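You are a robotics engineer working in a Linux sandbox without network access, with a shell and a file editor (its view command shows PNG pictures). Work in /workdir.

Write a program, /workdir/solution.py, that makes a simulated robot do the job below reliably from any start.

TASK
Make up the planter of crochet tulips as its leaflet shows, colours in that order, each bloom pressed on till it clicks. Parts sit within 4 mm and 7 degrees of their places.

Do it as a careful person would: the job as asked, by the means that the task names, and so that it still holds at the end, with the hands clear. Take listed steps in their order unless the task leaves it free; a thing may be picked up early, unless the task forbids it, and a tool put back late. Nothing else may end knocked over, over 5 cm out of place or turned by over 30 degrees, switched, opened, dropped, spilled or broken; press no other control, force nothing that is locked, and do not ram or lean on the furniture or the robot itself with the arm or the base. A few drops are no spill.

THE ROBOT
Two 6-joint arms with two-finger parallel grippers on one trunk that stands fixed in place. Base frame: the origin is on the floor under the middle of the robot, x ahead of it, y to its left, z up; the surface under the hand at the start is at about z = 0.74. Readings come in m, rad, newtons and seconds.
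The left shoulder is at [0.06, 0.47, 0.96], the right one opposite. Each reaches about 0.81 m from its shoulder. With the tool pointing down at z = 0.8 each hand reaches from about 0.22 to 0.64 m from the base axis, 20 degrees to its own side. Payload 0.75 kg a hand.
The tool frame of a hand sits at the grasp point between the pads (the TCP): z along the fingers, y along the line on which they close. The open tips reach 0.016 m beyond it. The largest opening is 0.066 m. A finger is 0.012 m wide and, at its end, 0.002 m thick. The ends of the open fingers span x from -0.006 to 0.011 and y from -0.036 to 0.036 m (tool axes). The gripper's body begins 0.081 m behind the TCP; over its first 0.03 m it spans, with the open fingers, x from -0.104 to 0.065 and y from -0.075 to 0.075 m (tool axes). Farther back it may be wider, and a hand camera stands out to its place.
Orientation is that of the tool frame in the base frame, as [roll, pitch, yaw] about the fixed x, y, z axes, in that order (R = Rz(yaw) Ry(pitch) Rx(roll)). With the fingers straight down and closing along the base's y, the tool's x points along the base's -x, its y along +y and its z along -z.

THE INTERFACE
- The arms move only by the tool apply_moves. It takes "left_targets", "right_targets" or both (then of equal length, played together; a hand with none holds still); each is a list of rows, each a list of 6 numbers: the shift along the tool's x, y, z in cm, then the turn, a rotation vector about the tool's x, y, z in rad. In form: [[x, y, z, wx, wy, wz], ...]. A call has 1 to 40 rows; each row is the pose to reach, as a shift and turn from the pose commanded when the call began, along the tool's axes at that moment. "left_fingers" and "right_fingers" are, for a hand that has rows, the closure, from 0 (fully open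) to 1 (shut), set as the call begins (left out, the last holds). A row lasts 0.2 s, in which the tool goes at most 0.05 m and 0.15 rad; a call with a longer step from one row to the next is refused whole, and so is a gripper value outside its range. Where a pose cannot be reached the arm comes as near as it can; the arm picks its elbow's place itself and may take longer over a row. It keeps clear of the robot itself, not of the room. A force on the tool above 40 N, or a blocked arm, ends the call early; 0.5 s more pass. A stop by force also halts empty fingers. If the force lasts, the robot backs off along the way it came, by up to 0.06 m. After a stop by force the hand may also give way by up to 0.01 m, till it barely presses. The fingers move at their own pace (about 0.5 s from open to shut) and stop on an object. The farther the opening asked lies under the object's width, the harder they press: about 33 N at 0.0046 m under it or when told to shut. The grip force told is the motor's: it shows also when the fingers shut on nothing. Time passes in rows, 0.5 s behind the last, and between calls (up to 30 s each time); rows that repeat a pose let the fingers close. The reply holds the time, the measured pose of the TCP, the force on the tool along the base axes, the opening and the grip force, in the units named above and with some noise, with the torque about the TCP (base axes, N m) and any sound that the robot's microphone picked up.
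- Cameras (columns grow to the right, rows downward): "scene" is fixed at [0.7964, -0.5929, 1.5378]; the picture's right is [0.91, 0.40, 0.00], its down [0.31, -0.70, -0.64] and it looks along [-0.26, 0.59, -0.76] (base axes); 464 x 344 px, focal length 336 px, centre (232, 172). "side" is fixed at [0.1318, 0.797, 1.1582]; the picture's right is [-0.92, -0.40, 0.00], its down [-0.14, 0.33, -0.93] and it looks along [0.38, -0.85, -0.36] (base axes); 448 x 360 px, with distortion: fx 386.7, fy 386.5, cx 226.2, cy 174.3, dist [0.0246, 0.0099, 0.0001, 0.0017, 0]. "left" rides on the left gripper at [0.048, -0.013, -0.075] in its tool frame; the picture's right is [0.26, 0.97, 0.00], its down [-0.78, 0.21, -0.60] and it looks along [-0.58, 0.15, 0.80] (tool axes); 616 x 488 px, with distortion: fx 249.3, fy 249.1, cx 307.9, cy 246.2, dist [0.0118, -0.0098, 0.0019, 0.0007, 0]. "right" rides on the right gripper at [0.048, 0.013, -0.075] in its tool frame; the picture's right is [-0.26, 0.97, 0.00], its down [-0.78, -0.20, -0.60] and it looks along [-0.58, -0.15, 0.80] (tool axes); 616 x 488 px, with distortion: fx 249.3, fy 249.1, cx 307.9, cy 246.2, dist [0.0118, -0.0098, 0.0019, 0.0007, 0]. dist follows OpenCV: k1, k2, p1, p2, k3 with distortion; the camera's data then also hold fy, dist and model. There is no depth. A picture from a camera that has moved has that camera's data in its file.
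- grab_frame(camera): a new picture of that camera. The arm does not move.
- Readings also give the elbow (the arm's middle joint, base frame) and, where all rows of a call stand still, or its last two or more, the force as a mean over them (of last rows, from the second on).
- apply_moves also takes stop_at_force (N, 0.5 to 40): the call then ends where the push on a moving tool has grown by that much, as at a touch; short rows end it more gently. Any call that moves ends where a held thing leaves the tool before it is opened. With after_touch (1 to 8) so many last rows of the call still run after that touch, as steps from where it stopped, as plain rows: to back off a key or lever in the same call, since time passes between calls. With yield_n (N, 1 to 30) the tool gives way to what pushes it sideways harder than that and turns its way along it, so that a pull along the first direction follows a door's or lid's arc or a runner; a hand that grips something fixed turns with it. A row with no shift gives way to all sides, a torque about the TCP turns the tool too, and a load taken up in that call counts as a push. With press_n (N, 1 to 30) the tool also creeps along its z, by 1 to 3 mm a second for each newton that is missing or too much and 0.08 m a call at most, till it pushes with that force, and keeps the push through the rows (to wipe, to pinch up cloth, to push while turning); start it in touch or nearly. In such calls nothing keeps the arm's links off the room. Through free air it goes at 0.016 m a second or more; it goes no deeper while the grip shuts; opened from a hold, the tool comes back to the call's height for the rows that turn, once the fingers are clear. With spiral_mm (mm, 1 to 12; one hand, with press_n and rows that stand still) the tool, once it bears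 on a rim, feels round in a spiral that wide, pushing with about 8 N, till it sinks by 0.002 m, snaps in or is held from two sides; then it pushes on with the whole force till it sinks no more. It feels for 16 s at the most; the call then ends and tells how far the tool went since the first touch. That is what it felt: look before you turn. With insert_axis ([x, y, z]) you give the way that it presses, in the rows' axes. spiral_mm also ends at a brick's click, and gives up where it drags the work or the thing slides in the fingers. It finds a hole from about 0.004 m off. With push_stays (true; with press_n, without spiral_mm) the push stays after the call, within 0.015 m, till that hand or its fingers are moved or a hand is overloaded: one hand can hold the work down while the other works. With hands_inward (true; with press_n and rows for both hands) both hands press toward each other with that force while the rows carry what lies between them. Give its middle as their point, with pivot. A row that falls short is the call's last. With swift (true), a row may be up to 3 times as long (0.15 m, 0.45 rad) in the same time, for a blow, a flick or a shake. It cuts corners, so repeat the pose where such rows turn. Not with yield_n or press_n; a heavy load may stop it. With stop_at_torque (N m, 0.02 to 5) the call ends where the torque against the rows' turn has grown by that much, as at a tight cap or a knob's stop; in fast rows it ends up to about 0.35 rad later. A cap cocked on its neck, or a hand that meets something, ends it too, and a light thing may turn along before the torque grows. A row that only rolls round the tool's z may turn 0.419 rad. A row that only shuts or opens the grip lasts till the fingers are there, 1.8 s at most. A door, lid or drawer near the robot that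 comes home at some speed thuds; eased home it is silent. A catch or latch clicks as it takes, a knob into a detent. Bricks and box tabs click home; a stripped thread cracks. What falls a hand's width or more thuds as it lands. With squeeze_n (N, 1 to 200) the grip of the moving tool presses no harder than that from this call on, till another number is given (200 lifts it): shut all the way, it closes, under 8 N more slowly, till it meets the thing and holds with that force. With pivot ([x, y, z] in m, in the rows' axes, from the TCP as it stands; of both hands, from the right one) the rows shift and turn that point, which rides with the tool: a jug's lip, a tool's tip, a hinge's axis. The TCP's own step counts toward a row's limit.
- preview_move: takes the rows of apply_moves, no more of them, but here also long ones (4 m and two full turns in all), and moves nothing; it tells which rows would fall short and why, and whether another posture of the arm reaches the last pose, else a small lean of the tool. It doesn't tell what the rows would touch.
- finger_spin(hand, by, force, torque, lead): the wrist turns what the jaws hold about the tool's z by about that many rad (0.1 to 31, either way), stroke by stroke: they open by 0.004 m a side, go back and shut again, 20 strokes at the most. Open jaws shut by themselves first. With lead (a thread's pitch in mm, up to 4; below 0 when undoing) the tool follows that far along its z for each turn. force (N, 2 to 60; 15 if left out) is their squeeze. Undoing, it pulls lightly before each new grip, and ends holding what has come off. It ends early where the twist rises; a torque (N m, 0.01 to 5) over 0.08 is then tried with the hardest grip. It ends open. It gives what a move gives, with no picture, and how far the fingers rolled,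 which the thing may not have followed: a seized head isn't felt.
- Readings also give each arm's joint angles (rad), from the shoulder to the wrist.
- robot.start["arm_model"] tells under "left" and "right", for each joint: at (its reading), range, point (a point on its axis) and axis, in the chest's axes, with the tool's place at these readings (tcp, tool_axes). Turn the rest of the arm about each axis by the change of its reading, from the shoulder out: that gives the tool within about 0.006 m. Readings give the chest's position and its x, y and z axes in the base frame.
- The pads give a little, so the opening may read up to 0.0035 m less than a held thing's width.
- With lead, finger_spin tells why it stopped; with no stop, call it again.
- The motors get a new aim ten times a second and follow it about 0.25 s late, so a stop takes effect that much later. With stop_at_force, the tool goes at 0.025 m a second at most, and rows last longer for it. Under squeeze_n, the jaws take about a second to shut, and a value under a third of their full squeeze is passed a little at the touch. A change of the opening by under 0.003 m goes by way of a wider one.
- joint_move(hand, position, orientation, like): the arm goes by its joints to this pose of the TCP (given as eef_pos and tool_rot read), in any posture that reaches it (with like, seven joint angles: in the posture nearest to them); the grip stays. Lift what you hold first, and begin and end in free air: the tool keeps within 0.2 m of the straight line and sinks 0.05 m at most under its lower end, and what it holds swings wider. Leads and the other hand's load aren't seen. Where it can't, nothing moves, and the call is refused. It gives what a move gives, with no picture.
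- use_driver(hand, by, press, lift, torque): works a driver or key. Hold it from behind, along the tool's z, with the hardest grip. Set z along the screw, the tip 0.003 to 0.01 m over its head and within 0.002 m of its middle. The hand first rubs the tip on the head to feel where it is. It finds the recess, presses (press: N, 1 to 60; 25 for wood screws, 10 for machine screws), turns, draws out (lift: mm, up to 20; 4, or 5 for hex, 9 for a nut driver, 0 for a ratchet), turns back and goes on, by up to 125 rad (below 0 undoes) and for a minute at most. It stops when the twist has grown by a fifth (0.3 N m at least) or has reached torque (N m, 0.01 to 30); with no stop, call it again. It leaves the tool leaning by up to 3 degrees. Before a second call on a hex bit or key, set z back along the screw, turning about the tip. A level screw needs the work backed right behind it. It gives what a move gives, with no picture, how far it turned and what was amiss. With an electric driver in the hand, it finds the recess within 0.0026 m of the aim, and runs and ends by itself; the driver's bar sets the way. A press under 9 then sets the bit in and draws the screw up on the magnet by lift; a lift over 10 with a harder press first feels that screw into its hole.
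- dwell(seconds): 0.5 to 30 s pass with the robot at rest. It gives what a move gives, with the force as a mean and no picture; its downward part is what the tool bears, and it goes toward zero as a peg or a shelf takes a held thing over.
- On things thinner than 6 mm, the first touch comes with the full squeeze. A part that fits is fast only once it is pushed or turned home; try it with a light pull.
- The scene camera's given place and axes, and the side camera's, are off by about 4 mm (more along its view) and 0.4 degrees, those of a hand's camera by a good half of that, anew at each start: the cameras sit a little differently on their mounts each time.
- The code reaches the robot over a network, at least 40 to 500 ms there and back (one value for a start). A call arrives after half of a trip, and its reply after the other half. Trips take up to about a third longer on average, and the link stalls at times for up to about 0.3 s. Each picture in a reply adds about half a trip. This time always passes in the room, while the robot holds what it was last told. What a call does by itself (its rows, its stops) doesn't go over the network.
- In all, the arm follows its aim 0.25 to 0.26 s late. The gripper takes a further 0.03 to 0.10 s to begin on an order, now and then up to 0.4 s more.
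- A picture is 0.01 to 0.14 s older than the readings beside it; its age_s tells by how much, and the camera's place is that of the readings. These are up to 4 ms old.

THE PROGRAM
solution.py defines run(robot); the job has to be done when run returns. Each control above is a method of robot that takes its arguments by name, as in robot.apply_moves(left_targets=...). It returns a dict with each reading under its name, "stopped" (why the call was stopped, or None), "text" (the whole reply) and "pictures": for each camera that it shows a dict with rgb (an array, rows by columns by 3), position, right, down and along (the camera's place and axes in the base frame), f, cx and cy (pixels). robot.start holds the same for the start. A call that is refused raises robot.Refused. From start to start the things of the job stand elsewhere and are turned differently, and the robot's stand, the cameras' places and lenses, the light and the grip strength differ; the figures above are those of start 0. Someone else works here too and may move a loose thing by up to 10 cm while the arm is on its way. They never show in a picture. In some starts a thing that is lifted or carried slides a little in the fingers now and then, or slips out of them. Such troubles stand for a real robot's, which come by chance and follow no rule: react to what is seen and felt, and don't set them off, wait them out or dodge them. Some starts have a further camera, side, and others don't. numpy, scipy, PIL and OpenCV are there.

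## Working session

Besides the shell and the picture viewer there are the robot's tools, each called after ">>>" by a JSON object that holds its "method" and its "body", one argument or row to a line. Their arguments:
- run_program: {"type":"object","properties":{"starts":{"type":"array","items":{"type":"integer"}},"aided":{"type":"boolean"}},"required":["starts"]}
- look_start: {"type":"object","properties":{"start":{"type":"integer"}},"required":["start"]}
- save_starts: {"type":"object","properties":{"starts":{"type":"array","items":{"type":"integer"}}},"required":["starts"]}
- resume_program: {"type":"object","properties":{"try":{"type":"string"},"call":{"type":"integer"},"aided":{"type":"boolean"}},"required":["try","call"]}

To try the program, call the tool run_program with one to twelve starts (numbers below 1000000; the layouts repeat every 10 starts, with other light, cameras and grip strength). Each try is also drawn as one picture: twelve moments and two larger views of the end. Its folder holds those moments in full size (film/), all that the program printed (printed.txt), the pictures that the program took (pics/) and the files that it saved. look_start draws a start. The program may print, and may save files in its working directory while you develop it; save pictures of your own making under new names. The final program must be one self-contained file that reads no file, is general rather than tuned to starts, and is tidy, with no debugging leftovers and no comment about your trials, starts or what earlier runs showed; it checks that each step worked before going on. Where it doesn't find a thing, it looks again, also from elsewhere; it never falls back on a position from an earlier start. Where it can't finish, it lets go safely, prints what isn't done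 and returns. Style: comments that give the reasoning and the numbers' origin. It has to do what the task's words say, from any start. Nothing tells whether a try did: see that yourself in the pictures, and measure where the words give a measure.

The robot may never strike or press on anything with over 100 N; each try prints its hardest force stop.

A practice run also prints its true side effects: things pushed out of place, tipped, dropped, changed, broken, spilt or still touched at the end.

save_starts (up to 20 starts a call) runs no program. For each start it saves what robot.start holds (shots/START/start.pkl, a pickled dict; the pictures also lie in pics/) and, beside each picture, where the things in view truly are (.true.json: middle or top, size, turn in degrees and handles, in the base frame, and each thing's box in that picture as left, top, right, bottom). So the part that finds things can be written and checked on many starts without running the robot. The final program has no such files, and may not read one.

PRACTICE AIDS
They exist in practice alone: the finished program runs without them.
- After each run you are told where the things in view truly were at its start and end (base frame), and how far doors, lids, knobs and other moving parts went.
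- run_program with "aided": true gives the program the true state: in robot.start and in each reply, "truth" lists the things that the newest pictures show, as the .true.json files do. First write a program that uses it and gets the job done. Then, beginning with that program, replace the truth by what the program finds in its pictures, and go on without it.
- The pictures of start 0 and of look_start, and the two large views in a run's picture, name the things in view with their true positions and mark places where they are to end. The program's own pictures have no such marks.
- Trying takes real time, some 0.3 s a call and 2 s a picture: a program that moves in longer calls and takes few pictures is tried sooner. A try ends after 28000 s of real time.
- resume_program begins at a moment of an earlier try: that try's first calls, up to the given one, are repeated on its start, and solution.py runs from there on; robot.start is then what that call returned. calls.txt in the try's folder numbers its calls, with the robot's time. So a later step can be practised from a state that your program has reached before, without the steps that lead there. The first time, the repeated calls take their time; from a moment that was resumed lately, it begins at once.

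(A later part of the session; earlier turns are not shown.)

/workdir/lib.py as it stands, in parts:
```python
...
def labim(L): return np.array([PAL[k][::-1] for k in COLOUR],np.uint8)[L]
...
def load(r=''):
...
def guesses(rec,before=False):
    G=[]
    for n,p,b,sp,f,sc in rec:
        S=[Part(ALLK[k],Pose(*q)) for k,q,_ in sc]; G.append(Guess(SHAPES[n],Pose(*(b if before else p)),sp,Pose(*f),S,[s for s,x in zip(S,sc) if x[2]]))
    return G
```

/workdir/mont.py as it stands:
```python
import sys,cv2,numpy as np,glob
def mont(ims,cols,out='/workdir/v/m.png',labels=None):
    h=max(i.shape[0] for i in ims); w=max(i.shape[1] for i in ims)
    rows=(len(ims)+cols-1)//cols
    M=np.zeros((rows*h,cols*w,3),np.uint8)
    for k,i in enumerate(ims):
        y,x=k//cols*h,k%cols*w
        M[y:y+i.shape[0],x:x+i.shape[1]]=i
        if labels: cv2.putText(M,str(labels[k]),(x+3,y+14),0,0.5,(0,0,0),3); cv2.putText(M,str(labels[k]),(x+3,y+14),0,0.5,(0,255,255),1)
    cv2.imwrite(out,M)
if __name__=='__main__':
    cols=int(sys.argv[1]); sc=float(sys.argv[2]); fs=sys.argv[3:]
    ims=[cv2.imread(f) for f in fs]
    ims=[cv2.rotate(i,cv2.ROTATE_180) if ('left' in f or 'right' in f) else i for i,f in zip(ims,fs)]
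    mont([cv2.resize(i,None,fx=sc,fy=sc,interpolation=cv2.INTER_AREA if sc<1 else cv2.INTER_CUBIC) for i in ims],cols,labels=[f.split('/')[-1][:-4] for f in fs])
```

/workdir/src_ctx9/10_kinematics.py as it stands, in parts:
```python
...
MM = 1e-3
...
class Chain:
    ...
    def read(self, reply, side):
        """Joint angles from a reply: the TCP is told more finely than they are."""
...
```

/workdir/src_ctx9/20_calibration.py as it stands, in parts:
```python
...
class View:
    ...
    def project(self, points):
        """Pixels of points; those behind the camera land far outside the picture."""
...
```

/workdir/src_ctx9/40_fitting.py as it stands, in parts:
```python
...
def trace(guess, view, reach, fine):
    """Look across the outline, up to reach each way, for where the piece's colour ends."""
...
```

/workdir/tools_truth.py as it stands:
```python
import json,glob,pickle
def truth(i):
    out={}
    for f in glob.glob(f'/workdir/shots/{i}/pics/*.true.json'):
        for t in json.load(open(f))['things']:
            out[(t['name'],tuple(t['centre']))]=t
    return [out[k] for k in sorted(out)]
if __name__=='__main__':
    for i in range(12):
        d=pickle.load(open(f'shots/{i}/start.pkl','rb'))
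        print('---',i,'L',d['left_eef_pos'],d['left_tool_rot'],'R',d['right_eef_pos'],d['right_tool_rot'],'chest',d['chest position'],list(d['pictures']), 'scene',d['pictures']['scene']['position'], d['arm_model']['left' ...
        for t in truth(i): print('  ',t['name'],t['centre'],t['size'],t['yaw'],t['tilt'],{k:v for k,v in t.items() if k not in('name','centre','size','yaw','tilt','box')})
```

>>> {"method": "run_program", "body": {
  "starts": [100,101,102,103,104,105,106,107,108,109],
  "aided": true
}}

```text
start 100: the program ran to its end; ended at 2260 s after 1108 calls; force stops 0; side effects: none; picture: runs/049_start100/film.png
truly, at the start (base frame, m): clay planter middle [0.561, -0.029, 0.763], turned -94.0 degrees; soil pad middle [0.449, -0.032, 0.766], turned -95.0 degrees; tulip stem middle [0.484, 0.173, 0.814], turned -87.0 degrees; leaf pair middle [0.385, 0.372, 0.776], turned 102.0 degrees; tulip stem middle [0.524, 0.174, 0.814], turned -87.0 degrees; leaf pair middle [0.629, 0.311, 0.776], turned 122.0 degrees; tulip stem middle [0.57, 0.175, 0.814], turned -87.0 degrees; leaf pair middle [0.752, 0.285, 0.776], turned -144.0 degrees; tulip stem middle [0.608, 0.178, 0.814], turned -87.0 degrees; leaf pair middle [0.435, 0.265, 0.776], turned -83.0 degrees; tulip stem middle [0.651, 0.177, 0.814], turned -87.0 degrees; leaf pair middle [0.543, 0.359, 0.776], turned -13.0 degrees; crochet toadstool middle [0.364, 0.159, 0.769], turned 75.0 degrees; tulip bloom middle [0.646, -0.225, 0.76], turned 17.0 degrees; tulip bloom middle [0.481, -0.249, 0.76], turned 111.0 degrees; tulip bloom middle [0.545, -0.308, 0.76], turned 111.0 degrees
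truly, at the end (base frame, m): clay planter middle [0.428, -0.033, 0.763], turned -111.0 degrees; soil pad middle [0.428, -0.033, 0.774], turned -110.0 degrees; tulip stem middle [0.408, -0.106, 0.843], turned -153.0 degrees; leaf pair middle [0.446, 0.039, 0.836], turned -110.0 degrees; tulip stem middle [0.411, -0.054, 0.831], turned 158.0 degrees; leaf pair middle [0.444, -0.013, 0.836], turned 69.0 degrees; tulip stem middle [0.444, -0.013, 0.831], turned 164.0 degrees; leaf pair middle [0.412, -0.053, 0.836], turned -109.0 degrees; tulip stem middle [0.479, 0.081, 0.821], turned 170.0 degrees; leaf pair middle [0.409, -0.107, 0.836], turned 67.0 degrees; tulip stem middle [0.446, 0.04, 0.843], turned -87.0 degrees; leaf pair middle [0.479, 0.081, 0.836], turned 69.0 degrees; crochet toadstool middle [0.376, -0.148, 0.809], turned 142.0 degrees; tulip bloom middle [0.479, 0.081, 0.897], turned 6.0 degrees; tulip bloom middle [0.446, 0.04, 0.919], turned 63.0 degrees; tulip bloom middle [0.444, -0.013, 0.907], turned -120.0 degrees
The leaflet shows, from the left: red, yellow, purple, white, pink
Trouble: the pad slipped out of the fingers.
The red bloom has left its place.
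Trouble: the red bloom is not where it was.
END done=17/17

start 101: the program ran to its end; ended at 1835 s after 908 calls; force stops 0; side effects: none; picture: runs/049_start101/film.png
truly, at the start (base frame, m): clay planter middle [0.601, 0.064, 0.763], turned 85.0 degrees; soil pad middle [0.485, 0.097, 0.766], turned -96.0 degrees; tulip stem middle [0.51, 0.31, 0.814], turned -90.0 degrees; leaf pair middle [0.288, 0.41, 0.776], turned -72.0 degrees; tulip stem middle [0.549, 0.309, 0.814], turned -90.0 degrees; leaf pair middle [0.451, 0.423, 0.776], turned -60.0 degrees; tulip stem middle [0.595, 0.307, 0.814], turned -90.0 degrees; leaf pair middle [0.39, 0.31, 0.776], turned 175.0 degrees; tulip stem middle [0.633, 0.308, 0.814], turned -90.0 degrees; leaf pair middle [0.744, 0.375, 0.776], turned -23.0 degrees; tulip stem middle [0.677, 0.305, 0.814], turned -90.0 degrees; leaf pair middle [0.615, 0.446, 0.776], turned -19.0 degrees; crochet toadstool middle [0.385, 0.078, 0.769], turned 136.0 degrees; tulip bloom middle [0.642, -0.243, 0.76], turned -20.0 degrees; tulip bloom middle [0.406, -0.049, 0.76], turned 102.0 degrees; tulip bloom middle [0.444, -0.116, 0.76], turned -36.0 degrees
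truly, at the end (base frame, m): clay planter middle [0.547, 0.065, 0.763], turned 101.0 degrees; soil pad middle [0.548, 0.066, 0.774], turned -79.0 degrees; tulip stem middle [0.57, -0.006, 0.843], turned 176.0 degrees; leaf pair middle [0.569, -0.006, 0.836], turned -77.0 degrees; tulip stem middle [0.545, 0.04, 0.831], turned 176.0 degrees; leaf pair middle [0.527, 0.139, 0.836], turned 101.0 degrees; tulip stem middle [0.551, 0.092, 0.831], turned -122.0 degrees; leaf pair middle [0.532, 0.191, 0.836], turned 102.0 degrees; tulip stem middle [0.527, 0.139, 0.844], turned 146.0 degrees; leaf pair middle [0.545, 0.04, 0.836], turned 101.0 degrees; tulip stem middle [0.532, 0.19, 0.822], turned -154.0 degrees; leaf pair middle [0.55, 0.093, 0.836], turned -84.0 degrees; crochet toadstool middle [0.385, 0.078, 0.769], turned 136.0 degrees; tulip bloom middle [0.532, 0.188, 0.897], turned 35.0 degrees; tulip bloom middle [0.406, -0.049, 0.76], turned 102.0 degrees; tulip bloom middle [0.444, -0.116, 0.76], turned -36.0 degrees
The leaflet shows, from the left: red, yellow, purple, white, pink
Trouble: the pad did not go in.
Trouble: something keeps the hand from the stem.
Trouble: the red bloom slipped out of the fingers.
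Giving up: these can't be found: red bloom

start 102: the program ran to its end; ended at 1938 s after 922 calls; force stops 0; side effects: none; picture: runs/049_start102/film.png
truly, at the start (base frame, m): clay planter middle [0.444, 0.168, 0.763], turned 176.0 degrees; soil pad middle [0.441, -0.073, 0.766], turned 21.0 degrees; tulip stem middle [0.45, 0.268, 0.814], turned -87.0 degrees; leaf pair middle [0.233, 0.22, 0.776], turned -113.0 degrees; tulip stem middle [0.489, 0.269, 0.814], turned -87.0 degrees; leaf pair middle [0.614, 0.403, 0.776], turned -87.0 degrees; tulip stem middle [0.535, 0.269, 0.814], turned -87.0 degrees; leaf pair middle [0.663, 0.153, 0.776], turned -31.0 degrees; tulip stem middle [0.573, 0.273, 0.814], turned -87.0 degrees; leaf pair middle [0.483, 0.363, 0.776], turned 136.0 degrees; tulip stem middle [0.617, 0.272, 0.814], turned -87.0 degrees; leaf pair middle [0.764, 0.476, 0.776], turned 132.0 degrees; crochet toadstool middle [0.712, 0.357, 0.769], turned 106.0 degrees; tulip bloom middle [0.592, 0.06, 0.76], turned 83.0 degrees; tulip bloom middle [0.677, -0.156, 0.76], turned -151.0 degrees; tulip bloom middle [0.576, -0.259, 0.76], turned 87.0 degrees
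truly, at the end (base frame, m): clay planter middle [0.402, 0.082, 0.763], turned -169.0 degrees; soil pad middle [0.404, 0.082, 0.774], turned 11.0 degrees; tulip stem middle [0.528, 0.099, 0.821], turned 164.0 degrees; leaf pair middle [0.332, 0.059, 0.836], turned 11.0 degrees; tulip stem middle [0.475, 0.105, 0.843], turned -103.0 degrees; leaf pair middle [0.43, 0.08, 0.836], turned -168.0 degrees; tulip stem middle [0.429, 0.08, 0.831], turned -99.0 degrees; leaf pair middle [0.378, 0.085, 0.836], turned 7.0 degrees; tulip stem middle [0.378, 0.085, 0.831], turned -101.0 degrees; leaf pair middle [0.528, 0.099, 0.836], turned 12.0 degrees; tulip stem middle [0.332, 0.06, 0.844], turned -98.0 degrees; leaf pair middle [0.476, 0.105, 0.836], turned 14.0 degrees; crochet toadstool middle [0.28, 0.066, 0.809], turned 179.0 degrees; tulip bloom middle [0.528, 0.099, 0.897], turned -120.0 degrees; tulip bloom middle [0.475, 0.105, 0.919], turned -95.0 degrees; tulip bloom middle [0.429, 0.08, 0.907], turned 55.0 degrees
The leaflet shows, from the left: red, yellow, purple, white, pink
END done=17/17

start 103: the program ran to its end; ended at 2250 s after 1208 calls; force stops 0; side effects: none; picture: runs/049_start103/film.png
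truly, at the start (base frame, m): clay planter middle [0.614, 0.125, 0.763], turned -92.0 degrees; soil pad middle [0.443, 0.074, 0.766], turned 88.0 degrees; tulip stem middle [0.442, 0.349, 0.814], turned -96.0 degrees; leaf pair middle [0.43, 0.582, 0.776], turned -70.0 degrees; tulip stem middle [0.481, 0.343, 0.814], turned -96.0 degrees; leaf pair middle [0.449, 0.495, 0.776], turned -157.0 degrees; tulip stem middle [0.527, 0.337, 0.814], turned -96.0 degrees; leaf pair middle [0.782, 0.479, 0.776], turned 158.0 degrees; tulip stem middle [0.565, 0.334, 0.814], turned -96.0 degrees; leaf pair middle [0.713, 0.41, 0.776], turned 2.0 degrees; tulip stem middle [0.608, 0.327, 0.814], turned -96.0 degrees; leaf pair middle [0.555, 0.427, 0.776], turned -130.0 degrees; crochet toadstool middle [0.517, 0.222, 0.769], turned -120.0 degrees; tulip bloom middle [0.282, 0.041, 0.76], turned 172.0 degrees; tulip bloom middle [0.726, -0.18, 0.76], turned 17.0 degrees; tulip bloom middle [0.49, -0.265, 0.76], turned 145.0 degrees
truly, at the end (base frame, m): clay planter middle [0.432, 0.048, 0.763], turned -105.0 degrees; soil pad middle [0.432, 0.049, 0.774], turned -105.0 degrees; tulip stem middle [0.421, -0.025, 0.843], turned 121.0 degrees; leaf pair middle [0.422, -0.026, 0.836], turned 76.0 degrees; tulip stem middle [0.418, 0.027, 0.832], turned 123.0 degrees; leaf pair middle [0.471, 0.168, 0.836], turned 76.0 degrees; tulip stem middle [0.446, 0.072, 0.831], turned 127.0 degrees; leaf pair middle [0.418, 0.028, 0.836], turned -104.0 degrees; tulip stem middle [0.472, 0.168, 0.821], turned 148.0 degrees; leaf pair middle [0.443, 0.124, 0.836], turned 78.0 degrees; tulip stem middle [0.444, 0.124, 0.843], turned -120.0 degrees; leaf pair middle [0.447, 0.072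, 0.836], turned -108.0 degrees; crochet toadstool middle [0.393, -0.07, 0.809], turned -147.0 degrees; tulip bloom middle [0.472, 0.168, 0.897], turned -178.0 degrees; tulip bloom middle [0.444, 0.124, 0.919], turned 54.0 degrees; tulip bloom middle [0.446, 0.072, 0.907], turned -121.0 degrees
The leaflet shows, from the left: red, yellow, purple, white, pink
Trouble: something keeps the hand from the planter.
Trouble: the hand missed the leaf pair.
Trouble: something keeps the hand from the white bloom.
END done=17/17

start 104: the program ran to its end; ended at 1103 s after 543 calls; force stops 1, the hardest at 40 N; side effects: none; picture: runs/049_start104/film.png
truly, at the start (base frame, m): clay planter middle [0.573, 0.125, 0.763], turned -84.0 degrees; soil pad middle [0.354, 0.069, 0.766], turned -96.0 degrees; tulip stem middle [0.52, 0.367, 0.814], turned -85.0 degrees; leaf pair middle [0.355, 0.431, 0.776], turned 179.0 degrees; tulip stem middle [0.559, 0.369, 0.814], turned -85.0 degrees; leaf pair middle [0.625, 0.471, 0.776], turned 77.0 degrees; tulip stem middle [0.605, 0.372, 0.814], turned -85.0 degrees; leaf pair middle [0.438, 0.556, 0.776], turned -121.0 degrees; tulip stem middle [0.643, 0.376, 0.814], turned -85.0 degrees; leaf pair middle [0.685, 0.568, 0.776], turned -90.0 degrees; tulip stem middle [0.687, 0.377, 0.814], turned -85.0 degrees; leaf pair middle [0.675, 0.281, 0.776], turned 137.0 degrees; crochet toadstool middle [0.423, 0.267, 0.769], turned 83.0 degrees; tulip bloom middle [0.678, 0.066, 0.76], turned -35.0 degrees; tulip bloom middle [0.478, 0.071, 0.76], turned 116.0 degrees; tulip bloom middle [0.449, -0.131, 0.76], turned -20.0 degrees
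truly, at the end (base frame, m): clay planter middle [0.347, 0.122, 0.763], turned -84.0 degrees; soil pad middle [0.233, -0.343, 0.766], turned 95.0 degrees; tulip stem middle [0.52, 0.367, 0.814], turned -85.0 degrees; leaf pair middle [0.355, 0.431, 0.776], turned 179.0 degrees; tulip stem middle [0.559, 0.369, 0.814], turned -85.0 degrees; leaf pair middle [0.625, 0.471, 0.776], turned 77.0 degrees; tulip stem middle [0.605, 0.372, 0.814], turned -85.0 degrees; leaf pair middle [0.438, 0.556, 0.776], turned -121.0 degrees; tulip stem middle [0.643, 0.376, 0.814], turned -85.0 degrees; leaf pair middle [0.685, 0.568, 0.776], turned -90.0 degrees; tulip stem middle [0.687, 0.377, 0.814], turned -85.0 degrees; leaf pair middle [0.675, 0.281, 0.776], turned 137.0 degrees; crochet toadstool middle [0.272, 0.446, 0.752], turned 172.0 degrees; tulip bloom middle [0.678, 0.066, 0.76], turned -35.0 degrees; tulip bloom middle [0.461, 0.457, 0.76], turned -114.0 degrees; tulip bloom middle [0.449, -0.131, 0.76], turned -20.0 degrees
The leaflet shows, from the left: red, yellow, purple, white, pink
The pad has left its place.
Trouble: the pad is not where it was.
Trouble: there is no way to fit the pad.
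Trouble: there is no way to fit the pad.
Trouble: there is no way to fit the pad.
Trouble: there is no way to fit the pad.
Trouble: there is no way to fit the pad.
Trouble: there is no way to fit the pad.
Giving up: too much went wrong

start 105: the program ran to its end; ended at 1858 s after 815 calls; force stops 0; side effects: none; picture: runs/049_start105/film.png
truly, at the start (base frame, m): clay planter middle [0.59, -0.024, 0.763], turned 88.0 degrees; soil pad middle [0.339, -0.002, 0.766], turned 9.0 degrees; tulip stem middle [0.478, 0.177, 0.814], turned -90.0 degrees; leaf pair middle [0.345, 0.363, 0.776], turned -59.0 degrees; tulip stem middle [0.517, 0.176, 0.814], turned -90.0 degrees; leaf pair middle [0.304, 0.205, 0.776], turned -84.0 degrees; tulip stem middle [0.563, 0.174, 0.814], turned -90.0 degrees; leaf pair middle [0.734, 0.217, 0.776], turned 3.0 degrees; tulip stem middle [0.601, 0.176, 0.814], turned -90.0 degrees; leaf pair middle [0.547, 0.349, 0.776], turned 93.0 degrees; tulip stem middle [0.645, 0.173, 0.814], turned -90.0 degrees; leaf pair middle [0.676, 0.344, 0.776], turned 12.0 degrees; crochet toadstool middle [0.438, 0.11, 0.769], turned 42.0 degrees; tulip bloom middle [0.301, -0.261, 0.76], turned 16.0 degrees; tulip bloom middle [0.329, -0.117, 0.76], turned 115.0 degrees; tulip bloom middle [0.441, -0.404, 0.76], turned 166.0 degrees
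truly, at the end (base frame, m): clay planter middle [0.525, -0.028, 0.763], turned 72.0 degrees; soil pad middle [0.525, -0.029, 0.774], turned 72.0 degrees; tulip stem middle [0.51, -0.103, 0.843], turned -136.0 degrees; leaf pair middle [0.51, -0.103, 0.836], turned 72.0 degrees; tulip stem middle [0.51, -0.05, 0.831], turned -146.0 degrees; leaf pair middle [0.572, 0.087, 0.836], turned 71.0 degrees; tulip stem middle [0.541, -0.007, 0.831], turned -123.0 degrees; leaf pair middle [0.511, -0.05, 0.836], turned 71.0 degrees; tulip stem middle [0.572, 0.087, 0.821], turned -80.0 degrees; leaf pair middle [0.541, -0.008, 0.836], turned 73.0 degrees; tulip stem middle [0.541, 0.045, 0.843], turned -64.0 degrees; leaf pair middle [0.542, 0.045, 0.836], turned 72.0 degrees; crochet toadstool middle [0.479, -0.145, 0.809], turned 99.0 degrees; tulip bloom middle [0.572, 0.087, 0.897], turned -77.0 degrees; tulip bloom middle [0.541, 0.045, 0.919], turned 119.0 degrees; tulip bloom middle [0.541, -0.007, 0.907], turned -121.0 degrees
The leaflet shows, from the left: red, yellow, purple, white, pink
END done=17/17

start 106: the program ran to its end; ended at 2473 s after 1280 calls; force stops 0; side effects: none; picture: runs/049_start106/film.png
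truly, at the start (base frame, m): clay planter middle [0.615, -0.139, 0.763], turned -83.0 degrees; soil pad middle [0.486, -0.126, 0.766], turned -97.0 degrees; tulip stem middle [0.489, 0.164, 0.814], turned -87.0 degrees; leaf pair middle [0.47, 0.248, 0.776], turned 45.0 degrees; tulip stem middle [0.528, 0.164, 0.814], turned -87.0 degrees; leaf pair middle [0.354, 0.034, 0.776], turned 88.0 degrees; tulip stem middle [0.574, 0.165, 0.814], turned -87.0 degrees; leaf pair middle [0.337, 0.167, 0.776], turned -29.0 degrees; tulip stem middle [0.612, 0.168, 0.814], turned -87.0 degrees; leaf pair middle [0.511, 0.362, 0.776], turned 134.0 degrees; tulip stem middle [0.655, 0.168, 0.814], turned -87.0 degrees; leaf pair middle [0.728, 0.273, 0.776], turned 161.0 degrees; crochet toadstool middle [0.582, 0.278, 0.769], turned -56.0 degrees; tulip bloom middle [0.344, -0.325, 0.76], turned -48.0 degrees; tulip bloom middle [0.278, -0.172, 0.76], turned -99.0 degrees; tulip bloom middle [0.306, -0.059, 0.76], turned 17.0 degrees
truly, at the end (base frame, m): clay planter middle [0.544, -0.03, 0.763], turned -128.0 degrees; soil pad middle [0.545, -0.029, 0.774], turned 52.0 degrees; tulip stem middle [0.506, -0.094, 0.844], turned -155.0 degrees; leaf pair middle [0.585, 0.037, 0.836], turned 56.0 degrees; tulip stem middle [0.628, 0.065, 0.821], turned -113.0 degrees; leaf pair middle [0.628, 0.065, 0.836], turned 53.0 degrees; tulip stem middle [0.566, -0.014, 0.831], turned -127.0 degrees; leaf pair middle [0.566, -0.014, 0.836], turned -127.0 degrees; tulip stem middle [0.523, -0.044, 0.831], turned -82.0 degrees; leaf pair middle [0.506, -0.094, 0.836], turned -128.0 degrees; tulip stem middle [0.584, 0.039, 0.843], turned -143.0 degrees; leaf pair middle [0.524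, -0.043, 0.836], turned -128.0 degrees; crochet toadstool middle [0.462, -0.123, 0.809], turned -6.0 degrees; tulip bloom middle [0.628, 0.065, 0.897], turned 168.0 degrees; tulip bloom middle [0.583, 0.043, 0.919], turned -180.0 degrees; tulip bloom middle [0.566, -0.014, 0.907], turned -144.0 degrees
The leaflet shows, from the left: red, yellow, purple, white, pink
Trouble: the pad did not go in.
The red bloom has left its place.
Trouble: the red bloom is not where it was.
Trouble: the place for the purple bloom is not where it was.
END done=16/17

start 107: the program ran to its end; ended at 1694 s after 927 calls; force stops 0; side effects: none; picture: runs/049_start107/film.png
truly, at the start (base frame, m): clay planter middle [0.566, -0.049, 0.763], turned -90.0 degrees; soil pad middle [0.37, -0.101, 0.766], turned 90.0 degrees; tulip stem middle [0.484, 0.203, 0.814], turned -95.0 degrees; leaf pair middle [0.315, 0.316, 0.776], turned 87.0 degrees; tulip stem middle [0.523, 0.198, 0.814], turned -95.0 degrees; leaf pair middle [0.417, 0.376, 0.776], turned -30.0 degrees; tulip stem middle [0.569, 0.193, 0.814], turned -95.0 degrees; leaf pair middle [0.758, 0.277, 0.776], turned 51.0 degrees; tulip stem middle [0.607, 0.192, 0.814], turned -95.0 degrees; leaf pair middle [0.209, 0.154, 0.776], turned -130.0 degrees; tulip stem middle [0.65, 0.185, 0.814], turned -95.0 degrees; leaf pair middle [0.641, 0.388, 0.776], turned -10.0 degrees; crochet toadstool middle [0.557, 0.272, 0.769], turned 133.0 degrees; tulip bloom middle [0.488, -0.346, 0.76], turned -44.0 degrees; tulip bloom middle [0.443, -0.244, 0.76], turned -79.0 degrees; tulip bloom middle [0.639, -0.07, 0.76], turned 5.0 degrees
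truly, at the end (base frame, m): clay planter middle [0.393, -0.009, 0.763], turned -121.0 degrees; soil pad middle [0.393, -0.009, 0.774], turned 60.0 degrees; tulip stem middle [0.362, -0.078, 0.843], turned -156.0 degrees; leaf pair middle [0.374, -0.027, 0.836], turned 60.0 degrees; tulip stem middle [0.374, -0.026, 0.831], turned 144.0 degrees; leaf pair middle [0.463, 0.096, 0.836], turned 57.0 degrees; tulip stem middle [0.413, 0.009, 0.831], turned 148.0 degrees; leaf pair middle [0.425, 0.06, 0.836], turned 61.0 degrees; tulip stem middle [0.463, 0.095, 0.821], turned 144.0 degrees; leaf pair middle [0.413, 0.01, 0.836], turned 61.0 degrees; tulip stem middle [0.424, 0.06, 0.843], turned -105.0 degrees; leaf pair middle [0.362, -0.077, 0.836], turned 57.0 degrees; crochet toadstool middle [0.323, -0.112, 0.809], turned 87.0 degrees; tulip bloom middle [0.463, 0.095, 0.897], turned -110.0 degrees; tulip bloom middle [0.424, 0.06, 0.919], turned 157.0 degrees; tulip bloom middle [0.413, 0.009, 0.907], turned 49.0 degrees
The leaflet shows, from the left: red, yellow, purple, white, pink
Trouble: the pad slipped out of the fingers.
END done=17/17

start 108: the program ran to its end; ended at 2070 s after 1118 calls; force stops 0; side effects: none; picture: runs/049_start108/film.png
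truly, at the start (base frame, m): clay planter middle [0.552, -0.06, 0.763], turned 96.0 degrees; soil pad middle [0.445, 0.05, 0.766], turned -90.0 degrees; tulip stem middle [0.471, 0.261, 0.814], turned -94.0 degrees; leaf pair middle [0.522, 0.429, 0.776], turned 74.0 degrees; tulip stem middle [0.51, 0.258, 0.814], turned -94.0 degrees; leaf pair middle [0.532, 0.152, 0.776], turned 177.0 degrees; tulip stem middle [0.556, 0.253, 0.814], turned -94.0 degrees; leaf pair middle [0.292, 0.219, 0.776], turned 61.0 degrees; tulip stem middle [0.594, 0.252, 0.814], turned -94.0 degrees; leaf pair middle [0.623, 0.383, 0.776], turned -104.0 degrees; tulip stem middle [0.637, 0.246, 0.814], turned -94.0 degrees; leaf pair middle [0.382, 0.434, 0.776], turned 154.0 degrees; crochet toadstool middle [0.676, 0.141, 0.769], turned -6.0 degrees; tulip bloom middle [0.674, -0.175, 0.76], turned 35.0 degrees; tulip bloom middle [0.384, -0.167, 0.76], turned -82.0 degrees; tulip bloom middle [0.674, 0.052, 0.76], turned -55.0 degrees
truly, at the end (base frame, m): clay planter middle [0.367, 0.028, 0.763], turned 64.0 degrees; soil pad middle [0.367, 0.03, 0.774], turned -115.0 degrees; tulip stem middle [0.342, -0.041, 0.843], turned 109.0 degrees; leaf pair middle [0.343, -0.041, 0.836], turned -115.0 degrees; tulip stem middle [0.348, 0.011, 0.831], turned 110.0 degrees; leaf pair middle [0.385, 0.048, 0.836], turned -115.0 degrees; tulip stem middle [0.385, 0.05, 0.831], turned 110.0 degrees; leaf pair middle [0.349, 0.011, 0.836], turned 65.0 degrees; tulip stem middle [0.427, 0.139, 0.821], turned 140.0 degrees; leaf pair middle [0.392, 0.1, 0.836], turned 64.0 degrees; tulip stem middle [0.392, 0.101, 0.843], turned -37.0 degrees; leaf pair middle [0.428, 0.139, 0.836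], turned 64.0 degrees; crochet toadstool middle [0.306, -0.079, 0.809], turned 7.0 degrees; tulip bloom middle [0.427, 0.139, 0.897], turned 67.0 degrees; tulip bloom middle [0.392, 0.101, 0.919], turned 128.0 degrees; tulip bloom middle [0.385, 0.05, 0.907], turned -5.0 degrees
The leaflet shows, from the left: red, yellow, purple, white, pink
Trouble: the hand missed the leaf pair.
END done=17/17

start 109: the program ran to its end; ended at 1938 s after 935 calls; force stops 0; side effects: none; picture: runs/049_start109/film.png
truly, at the start (base frame, m): clay planter middle [0.565, 0.077, 0.763], turned -91.0 degrees; soil pad middle [0.454, 0.103, 0.766], turned -93.0 degrees; tulip stem middle [0.485, 0.309, 0.814], turned -88.0 degrees; leaf pair middle [0.489, 0.397, 0.776], turned -10.0 degrees; tulip stem middle [0.524, 0.309, 0.814], turned -88.0 degrees; leaf pair middle [0.587, 0.378, 0.776], turned 84.0 degrees; tulip stem middle [0.57, 0.31, 0.814], turned -88.0 degrees; leaf pair middle [0.736, 0.338, 0.776], turned 22.0 degrees; tulip stem middle [0.608, 0.313, 0.814], turned -88.0 degrees; leaf pair middle [0.404, 0.498, 0.776], turned 170.0 degrees; tulip stem middle [0.652, 0.312, 0.814], turned -88.0 degrees; leaf pair middle [0.671, 0.44, 0.776], turned -90.0 degrees; crochet toadstool middle [0.673, 0.166, 0.769], turned -114.0 degrees; tulip bloom middle [0.63, -0.302, 0.76], turned -135.0 degrees; tulip bloom middle [0.391, -0.168, 0.76], turned 75.0 degrees; tulip bloom middle [0.647, -0.024, 0.76], turned 13.0 degrees
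truly, at the end (base frame, m): clay planter middle [0.329, 0.062, 0.763], turned -91.0 degrees; soil pad middle [0.328, 0.064, 0.774], turned -91.0 degrees; tulip stem middle [0.335, -0.012, 0.843], turned 120.0 degrees; leaf pair middle [0.337, 0.089, 0.836], turned -91.0 degrees; tulip stem middle [0.319, 0.039, 0.831], turned 107.0 degrees; leaf pair middle [0.335, -0.012, 0.836], turned 90.0 degrees; tulip stem middle [0.336, 0.088, 0.831], turned 94.0 degrees; leaf pair middle [0.32, 0.14, 0.836], turned 89.0 degrees; tulip stem middle [0.319, 0.14, 0.844], turned 81.0 degrees; leaf pair middle [0.337, 0.19, 0.836], turned 89.0 degrees; tulip stem middle [0.338, 0.189, 0.821], turned -110.0 degrees; leaf pair middle [0.725, 0.383, 0.75], turned -92.0 degrees; crochet toadstool middle [0.673, 0.166, 0.769], turned -114.0 degrees; tulip bloom middle [0.63, -0.302, 0.76], turned -135.0 degrees; tulip bloom middle [0.391, -0.168, 0.76], turned 75.0 degrees; tulip bloom middle [0.647, -0.024, 0.76], turned 13.0 degrees
The leaflet shows, from the left: red, yellow, purple, white, pink
The leaf pair has left its place.
Trouble: the leaf pair is not where it was.
Trouble: there is no way to fit the leaf pair.
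Trouble: there is no way to fit the leaf pair.
Trouble: there is no way to fit the leaf pair.
Trouble: there is no way to fit the leaf pair.
Trouble: there is no way to fit the leaf pair.
Trouble: there is no way to fit the leaf pair.
Giving up: too much went wrong
```

```bash
cd /workdir; cat lg.sh; W=190 ./lg.sh 049_start101 | tail -32
```

```text
#!/bin/bash
# lg.sh RUN [pattern]  compact log
for d in /workdir/runs/$1*; do echo "== $(basename $d)"; grep -E "${2:-MOVE|PRINT|CHECK |!|settle|entry|pushed|Error}" $d/log.txt | sed -E 's/ +/ /g; s/\[ /[/g; s/truth \[[^]]*\] //' | cut -c1-${W:-150}; done
[443 897s] MOVE leaf pair left 6.1 from [28.8 41.2] rest [34.1 16.3] h-67 t49 at [-2.5 17.5 46. ]
[462 945s] MOVE leaf pair right 2.5 from [34.2 16. ] slot 10 [57.1 -0.5] h11 t52 at [0. 0. 17.]
[483 998s] entry [0.1 -1.1 108.3]
[498 1015s] pushed [0.7 1.7 0.9] F None
[502 1020s] CHECK 10 leaf pair 0.6 True [-1.1 -0.2 -0.1] [-0.1 -0.9 2.7] d[-3.1 -3.3 -0.7] yaw-76.0 tilt0 z[0.8, 0.872]
[503 1026s] MOVE leaf pair left 2.4 from [45.2 42.5] slot 7 [52.8 14. ] h10 t52 at [0. 0. 17.]
[524 1081s] entry [0.3 0.2 107.6]
[538 1097s] pushed [0.5 0.5 0.4] F None
[542 1102s] CHECK 7 leaf pair 0.6 True [1.4 1. 0.2] [-0.1 0.2 0.9] d[-1.3 -2.9 -1.1] yaw101.0 tilt0 z[0.8, 0.872]
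[543 1108s] MOVE leaf pair left 5.8 from [74.5 37.9] rest [65.6 45.3] h50 t58 at [-2.5 17.5 46. ]
[554 1136s] settle miss [0.9 -0.2 2. ] F [-2.1, -0.3, -4.2]
[566 1158s] MOVE leaf pair left 2.4 from [65.7 45.2] slot 9 [54.5 4.2] h10 t52 at [0. 0. 17.]
[588 1212s] entry [-0. -1.2 96.9]
[604 1230s] pushed [2. -0.3 -1.4] F None
[608 1236s] CHECK 9 leaf pair 0.5 True [1.2 -1.1 -0.6] [0.2 0.3 0.2] d[-1.4 -3.7 -0. ] yaw101.0 tilt0 z[0.8, 0.872]
[609 1242s] MOVE red bloom right 3.2 from [64.6 -24. ] rest [33.5 -12.1] h110 t35 at [0. 0. 24.]
[630 1288s] MOVE red bloom left 0.0 from [33.5 -11.9] slot 11 [53.2 19.2] h-94 t35 at [0. 0. 24.]
[649 1337s] entry [-0. 0.4 10. ]
[653 1342s] ! apply_moves ['heard: snap']
[664 1352s] pushed [-0.1 0.9 -0.3] F None
[668 1358s] CHECK 11 red bloom 0.4 False [-1. -7.9 -4.6] [0.7 -0.9 -0. ] d[-1.5 -2.9 -0.7] yaw21.0 tilt0 z[0.877, 0.917]
[669 1366s] MOVE adjust 11 red bloom left 0.0 h-94 t35
[679 1385s] entry [0.9 -7.4 -3.4]
[696 1403s] pushed [0.4 1.5 3.6] F None
[700 1409s] CHECK 11 red bloom 0.4 False [-1.3 -2.4 -0.3] [0.2 -0.6 -0. ] d[-1.5 -2. -0.8] yaw22.0 tilt0 z[0.877, 0.917]
[701 1417s] MOVE adjust 11 red bloom left 0.0 h-93 t35
[712 1437s] entry [0.5 -2. 2.3]
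[727 1456s] settle miss [-6.4 -12.3 2.2] F [-3.1, 1.2, 1.7]
[730 1458s] ! apply_moves ['stopped in row 1 (left hand): the held thing left the tool; the commanded pose is now the measured one']
[730 1458s] pushed [6.3 16.2 -4.9] F [0.8, -1.5, 0.0]
[730 1458s] PRINT Trouble: the red bloom slipped out of the fingers.
[908 1835s] PRINT Giving up: these can't be found: red bloom
```

```bash
cd /workdir && awk -F'[][ ]' '$2>=630 && $2<=735' runs/049_start101/log.txt | sed -E 's/ +/ /g; s/\[ /[/g; s/truth \[[^]]*\] //' | cut -c1-200; awk '$1>=650 && $1<=668' runs/049_start101/calls.txt | cut -c1-200
```

```text
[630 1288s] fit [145] red a0.86 s148 d[0.5 2.1 0. ] r[-0. 0. -2.5] q1.1
[630 1288s] CHECKPOINT 630 
[630 1288s] MOVE red bloom left 0.0 from [33.5 -11.9] slot 11 [53.2 19.2] h-94 t35 at [0. 0. 24.]
[634 1302s] fit [146] red a0.84 s142 d[0.4 -0.9 -0.1] r[-0. 0. 1.1] q0.9
[644 1326s] fit [148, 149] red a0.77 s169 d[0. 0.4 0.4] r[0.4 0.2 0. ] q0.5 STEM a0.74 s28 d[-0.1 0.2 -0. ] r[0.5 0.7 -0. ] q2.1 PAD a0.66 s71 d[1.9 0.4 0.9] r[0. 0. -0.1] q2.5
[649 1337s] entry [-0. 0.4 10. ]
[653 1342s] ! apply_moves ['heard: snap']
[654 1343s] lower 10.0/3 6.1/2 3.0/3 1.4/4 0.5/5
[657 1345s] fit [150, 151] red a0.70 s165 d[0.1 -0.2 -0. ] r[0.4 0. 0. ] q0.5 PAD a0.74 s75 d[0.7 0.1 0.7] r[0. 0. 0.1] q2.5
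[664 1352s] fit [152, 153] red a0.69 s158 d[-0.1 0. -0.1] r[0.3 0. 0. ] q0.5 PAD a0.81 s81 d[0.3 0.1 0.6] r[0. 0. 0.1] q2.5
[664 1352s] plumb [-0.7 -1.5 -0.1] -> [-0.6 -0.4 -1.2]
[664 1352s] pushed [-0.1 0.9 -0.3] F None
[668 1358s] fit*22 [154, 155] red a0.85 s265 d[-1.3 -1.4 -0.5] r[1.1 -0.5 -0.2] q0.4 PAD a0.51 s91 d[-3.1 7. 1.9] r[0.4 0.4 -0.7] q1.3
[668 1358s] CHECK 11 red bloom 0.4 False [-1. -7.9 -4.6] [0.7 -0.9 -0. ] d[-1.5 -2.9 -0.7] yaw21.0 tilt0 z[0.877, 0.917]
[669 1366s] CHECKPOINT 669 
[669 1366s] MOVE adjust 11 red bloom left 0.0 h-94 t35
[671 1368s] fit [156] red a0.82 s141 d[-0.4 0.3 -0.1] r[-1.4 0.8 -0.6] q1.2
[679 1385s] fit [157, 158] red a0.65 s154 d[0.5 -0.2 -1. ] r[0.3 0.2 0. ] q0.5
[679 1385s] entry [0.9 -7.4 -3.4]
[682 1386s] fit*22 [159, 160] red a0.69 s154 d[0. -0.2 0.8] r[0.3 0.5 0.1] q0.5 PAD a0.49 s61 d[2.4 -3.8 2.1] r[-0.3 -0.1 0.9] q2.5
[689 1394s] fit*7 [161, 162] red a0.69 s156 d[-0.2 -0.4 0.2] r[-0. 0.4 0.1] q0.5 PAD a0.76 s90 d[1. -2.6 -4.3] r[-0. -0.2 0.2] q2.5
[696 1403s] fit [163, 164] red a0.74 s159 d[0. 0.2 -0.1] r[0.1 0.3 -0. ] q0.5 PAD a0.78 s95 d[-0.3 -0.1 -0.2] r[-0. 0. 0.] q2.5
[696 1403s] plumb [-0. -8.8 -4.3] -> [0.1 -0.3 2.7]
[696 1403s] pushed [0.4 1.5 3.6] F None
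[700 1409s] fit*21 [165, 166] red a0.82 s259 d[-1.5 0. -3.7] r[0.2 -0.5 0.1] q0.4 PAD a0.57 s101 d[-1.6 2.2 -0.7] r[0. 0. -0.5] q1.9
[700 1409s] CHECK 11 red bloom 0.4 False [-1.3 -2.4 -0.3] [0.2 -0.6 -0. ] d[-1.5 -2. -0.8] yaw22.0 tilt0 z[0.877, 0.917]
[701 1417s] CHECKPOINT 701 
[701 1417s] MOVE adjust 11 red bloom left 0.0 h-93 t35
[703 1419s] fit [167] red a0.81 s139 d[-0.2 0.4 -0.1] r[-1.5 0.1 0.2] q1.3
[712 1437s] fit [168, 169] red a0.67 s147 d[0.2 -0.9 0.3] r[0.1 0.1 -0. ] q0.5
[712 1437s] entry [0.5 -2. 2.3]
[715 1438s] fit [170, 171] red a0.69 s154 d[0.4 0.2 -0.4] r[0.2 0.3 0. ] q0.5 PAD a0.71 s77 d[0.8 0.2 0.7] r[0. 0. 0.3] q2.5
[722 1446s] fit*5 [172, 173] red a0.68 s149 d[-0.2 -0.7 -0.7] r[0.1 0.5 -0.1] q0.5 PAD a0.56 s82 d[-1.5 8.7 2.5] r[0.3 0.4 -0.1] q2.5
[727 1456s] settle miss [-6.4 -12.3 2.2] F [-3.1, 1.2, 1.7]
[729 1456s] fit*41 [174, 175] red a0.08 s15 d[-0.1 3. -0.8] r[0.1 0. -0. ] q1.4 PAD a0.55 s80 d[1.8 -3.5 0.7] r[0. 0. 0.2] q1.4
[730 1458s] ! apply_moves ['stopped in row 1 (left hand): the held thing left the tool; the commanded pose is now the measured one']
[730 1458s] pushed [6.3 16.2 -4.9] F [0.8, -1.5, 0.0]
[730 1458s] PRINT Trouble: the red bloom slipped out of the fingers.
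650 1338.1 s apply_moves
651 1339.4 s apply_moves
652 1340.7 s apply_moves
653 1342.1 s apply_moves
654 1343.2 s apply_moves
655 1344.7 s apply_moves
656 1344.9 s grab_frame
657 1345.3 s grab_frame
658 1346.8 s apply_moves
659 1348.2 s apply_moves
660 1349.5 s apply_moves
661 1350.9 s apply_moves
662 1352.2 s apply_moves
663 1352.5 s grab_frame
664 1352.9 s grab_frame
665 1355.0 s apply_moves
666 1358.3 s apply_moves
667 1358.5 s grab_frame
668 1358.9 s grab_frame
```

```bash
cd /workdir && cat > pv.py <<'EOF'
#!/usr/bin/env python3
# pv.py RUN cols idx...  whole picture with all guesses of the view's last fit (N.k = k-th fit; suffix l labels, b before)
exec(open('/workdir/lib.py').read())
link,V,st=load(sys.argv[1]); cols=int(sys.argv[2]); ims=[]; labs=[]; S=float(os.environ.get('S',1))
for a in sys.argv[3:]:
    suf=a.lstrip('0123456789.-'); core=a[:len(a)-len(suf)]; i,k=(core.split('.')+['-1'])[:2]; v=V[int(i)]
    im=labim(v.labels) if 'l' in suf else (255*(v.rgb[...,::-1]/255.)**.7).astype(np.uint8)
    im=cv2.resize(np.ascontiguousarray(im),None,fx=S,fy=S,interpolation=cv2.INTER_NEAREST if 'l' in suf else cv2.INTER_CUBIC)
    def dots(P,col):
        for x,y in (v.project(P)+.5)*S-.5:
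            if abs(x)<5000 and abs(y)<5000: cv2.circle(im,(int(x*4),int(y*4)),5,col,-1,cv2.LINE_AA,2)
    for g in guesses(v.fits[int(k)],'b' in suf) if v.fits else []:
        e=trace(g,v,2*MM,True); ok=np.isfinite(e.offset)
        if len(e.points): dots(e.points,(255,255,0))
        if ok.any(): dots(e.points[ok]+e.outward[ok]*e.offset[ok,None],(255,0,255))
    ims.append(np.ascontiguousarray(im[::-1,::-1])); labs.append(f'{i}{v.arm.side[0]} c{v.call}')
mont(ims,cols,labels=labs)
EOF
chmod +x pv.py; ./pv.py 049_start101 3 154 155 152 154l 155l 153
```

```text
(no output)
```

View /workdir/v/m.png

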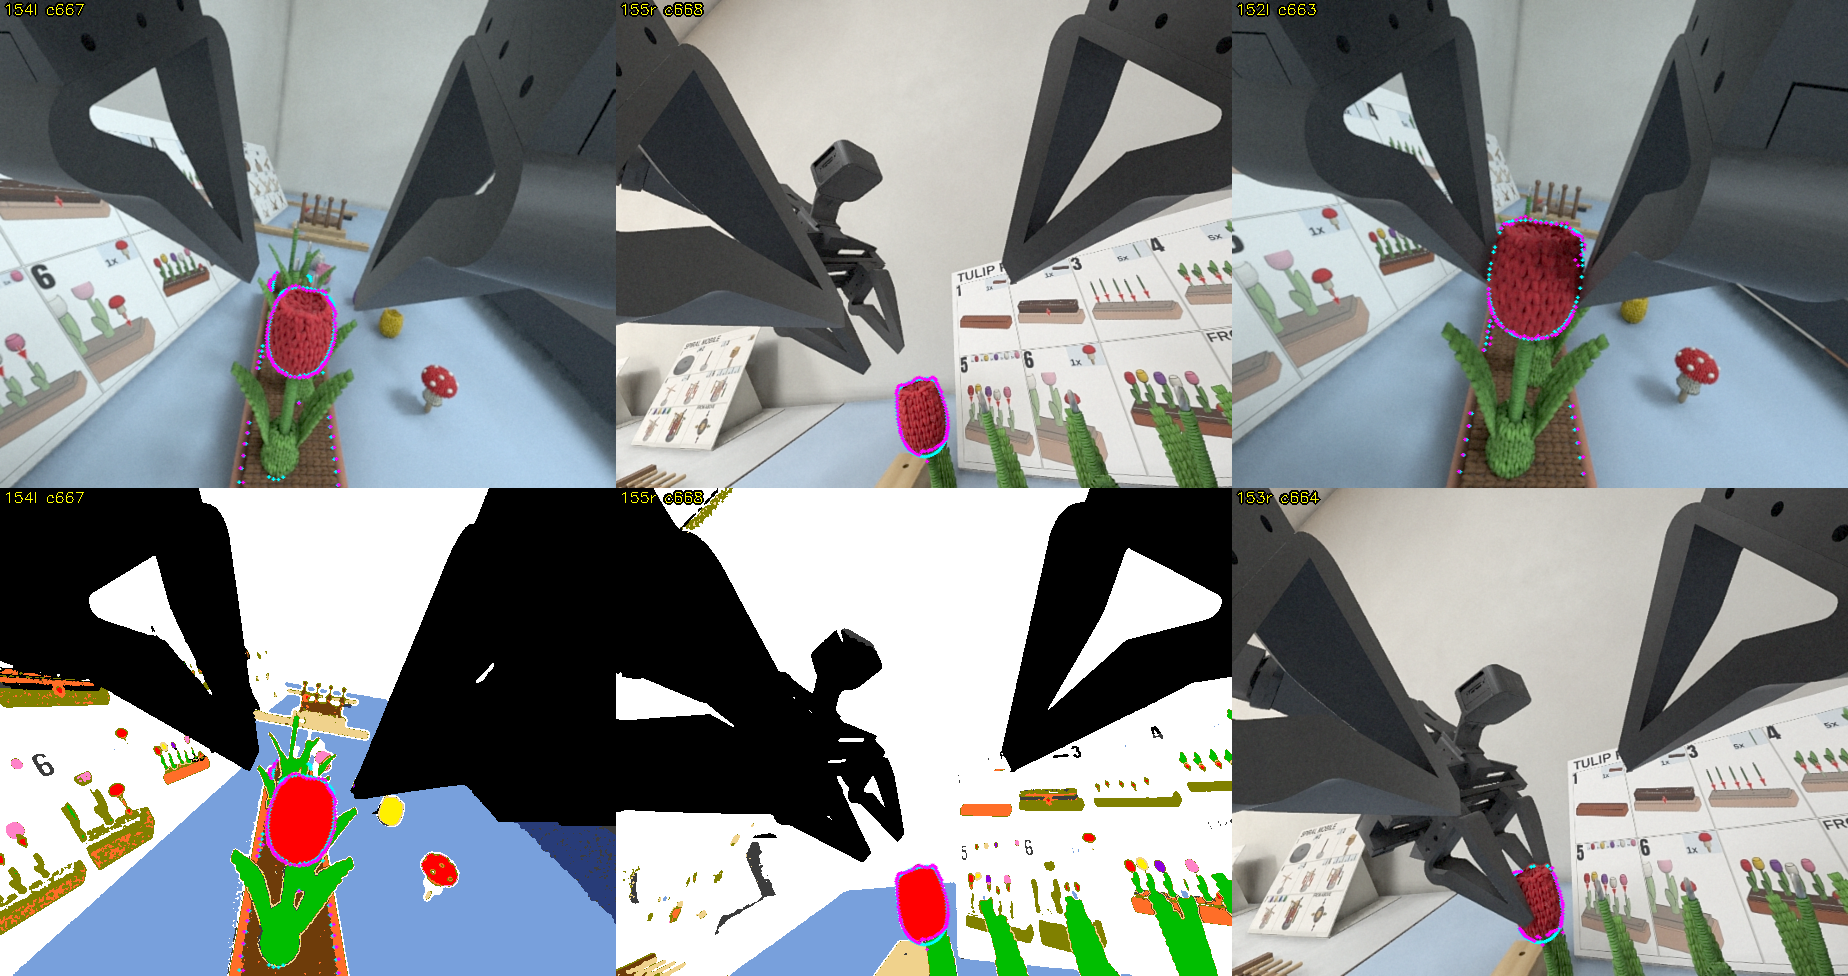

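```bash
cd /workdir && W=190 ./lg.sh 049_start104 'MOVE|PRINT|!|find pad|SITE|dragged' | tail -32;  W=190 ./lg.sh 049_start109 'MOVE|PRINT|!|find leaf|SITE|dragged' | tail -18; cat dev/ck.py
```

```text
== 049_start104
[66 121s] find pad 30 [(np.float64(0.86), [352.0, 69.0, 738.0], np.float64(1.0))]
[66 121s] PRINT The leaflet shows, from the left: red, yellow, purple, white, pink
[66 121s] SITE [34. 12. 74.] 96.00256427422413 True
[66 121s] MOVE pink bloom right 2.9 from [46.2 -4. ] rest [52.8 -16.9] h-32 t25 at [0. 0. 24.]
[84 184s] MOVE yellow bloom left 3.4 from [47.6 7.1] rest [45.8 45.9] h56 t35 at [0. 0. 24.]
[105 231s] MOVE pad right 3.4 from [35.2 6.9] rest [28.4 -26.9] h-85 t25 at [0. 0. 42.]
[123 272s] MOVE toadstool left 5.3 from [42.1 26.7] rest [26.7 41.9] h-93 t45 at [0. 0. 45.5]
[141 310s] MOVE drag left [34. 12. 74.]
[158 351s] dragged [34.7 12.3 74.1] 95.48709547602597 d[-0. -0.7 -0.8] yaw-84.0 tilt0 z[0.74, 0.786]
[158 351s] MOVE pad right 1.3 from [28.3 -27. ] slot 0 [34.7 12.3] h95 t45 at [0. 0. 49.]
[165 371s] ! apply_moves ['stopped in row 3 (right hand): the force on the tool passed its limit at 40 N (the readings are from after the stop); the commanded pose is now the measured one']
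[168 375s] PRINT The pad has left its place.
[168 375s] PRINT Trouble: the pad is not where it was.
[233 492s] find pad 30 [(np.float64(0.72), [231.0, -343.0, 740.0], np.float64(1.0))]
[233 492s] PRINT Trouble: there is no way to fit the pad.
[295 615s] find pad 30 [(np.float64(0.73), [231.0, -343.0, 740.0], np.float64(1.0))]
[295 615s] PRINT Trouble: there is no way to fit the pad.
[357 737s] find pad 30 [(np.float64(0.71), [231.0, -344.0, 740.0], np.float64(1.0))]
[357 737s] PRINT Trouble: there is no way to fit the pad.
[419 859s] find pad 30 [(np.float64(0.72), [231.0, -343.0, 740.0], np.float64(1.0))]
[419 859s] PRINT Trouble: there is no way to fit the pad.
[481 982s] find pad 30 [(np.float64(0.73), [231.0, -343.0, 740.0], np.float64(1.0))]
[481 982s] PRINT Trouble: there is no way to fit the pad.
[543 1103s] find pad 30 [(np.float64(0.73), [231.0, -343.0, 740.0], np.float64(1.0))]
[543 1103s] PRINT Trouble: there is no way to fit the pad.
[543 1103s] PRINT Giving up: too much went wrong
[505 1052s] MOVE leaf pair left 1.7 from [52.2 45.4] slot 10 [33.5 -1.2] h0 t52 at [0. 0. 17.]
[520 1090s] MOVE spoilt [1.4 1.6 11.6]
[521 1096s] MOVE leaf pair left 6.5 from [33.5 -1.3] rest [44.7 1.6] h-92 t51 at [2.5 9.2 15.8]
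[531 1120s] MOVE leaf pair right 1.7 from [44.8 1.7] slot 10 [33.5 -1.2] h0 t52 at [0. 0. 17.]
[567 1190s] MOVE leaf pair left 6.5 from [73.4 33.9] rest [64.9 51.1] h38 t49 at [-2.5 17.5 46. ]
[590 1238s] MOVE leaf pair left 2.0 from [64.8 51.1] slot 7 [32.2 14.1] h-1 t52 at [0. 0. 17.]
[623 1302s] PRINT Trouble: there is no way to fit the leaf pair.
[687 1424s] find leaf pair 30 [(np.float64(0.84), [723.0, 420.0, 753.0], np.float64(-0.07))]
[687 1424s] PRINT Trouble: there is no way to fit the leaf pair.
[749 1553s] find leaf pair 30 [(np.float64(0.85), [723.0, 420.0, 753.0], np.float64(-0.06))]
[749 1553s] PRINT Trouble: there is no way to fit the leaf pair.
[811 1681s] find leaf pair 30 [(np.float64(0.83), [722.0, 420.0, 753.0], np.float64(-0.07))]
[811 1681s] PRINT Trouble: there is no way to fit the leaf pair.
[873 1810s] find leaf pair 30 [(np.float64(0.83), [723.0, 420.0, 753.0], np.float64(-0.06))]
[873 1810s] PRINT Trouble: there is no way to fit the leaf pair.
[935 1938s] find leaf pair 30 [(np.float64(0.85), [723.0, 420.0, 753.0], np.float64(-0.06))]
[935 1938s] PRINT Trouble: there is no way to fit the leaf pair.
[935 1938s] PRINT Giving up: too much went wrong
# offline Job from a checkpoint: b=ckjob('043_start5',352)
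exec(open('/workdir/lib.py').read())
def ckjob(run,call):
    d=pickle.load(open(rundir(run)+f'/ck{call}.pkl','rb')); b=Job(types.SimpleNamespace(start=d['start'])); s=d['state']
    for a,x in zip(b.arms,s['arms']):
        for k in('trim','aim','aim_known','grey','finger_pixels'): setattr(a,k,x[k])
        a.chain.errors=x['errors']; a.chain.anchor=Pose(*x['anchor']); a.grip=x['grip'] and Pose(*x['grip']); a.held=None if x['held'] is None else b.parts[x['held']]
        a.q=2*a.aim-a.aims(a.aim)
    for p,(pose,f,l) in zip(b.parts,s['parts']): p.pose=pose and Pose(*pose); p.fitted=f; p.lost=l
    b.clutter.seen_through=s['seen'].astype(int)[-len(b.clutter.cells):]; e=s['extra']
    b.lay_out(e['colours']); b.path=e['path'] and Pose(*e['path']); b.decided=e['decided']
    for x,(k,done) in zip(b.slots,e['slots']): x.part=None if k is None else b.parts[k]; x.done=done; x.clicked=x.kind.clicks and k is not None
    for a,h in zip(b.arms,e['holds']): a.hold=h and Hold(Pose(*h[0]),h[1],fits=h[2])
    return b
```

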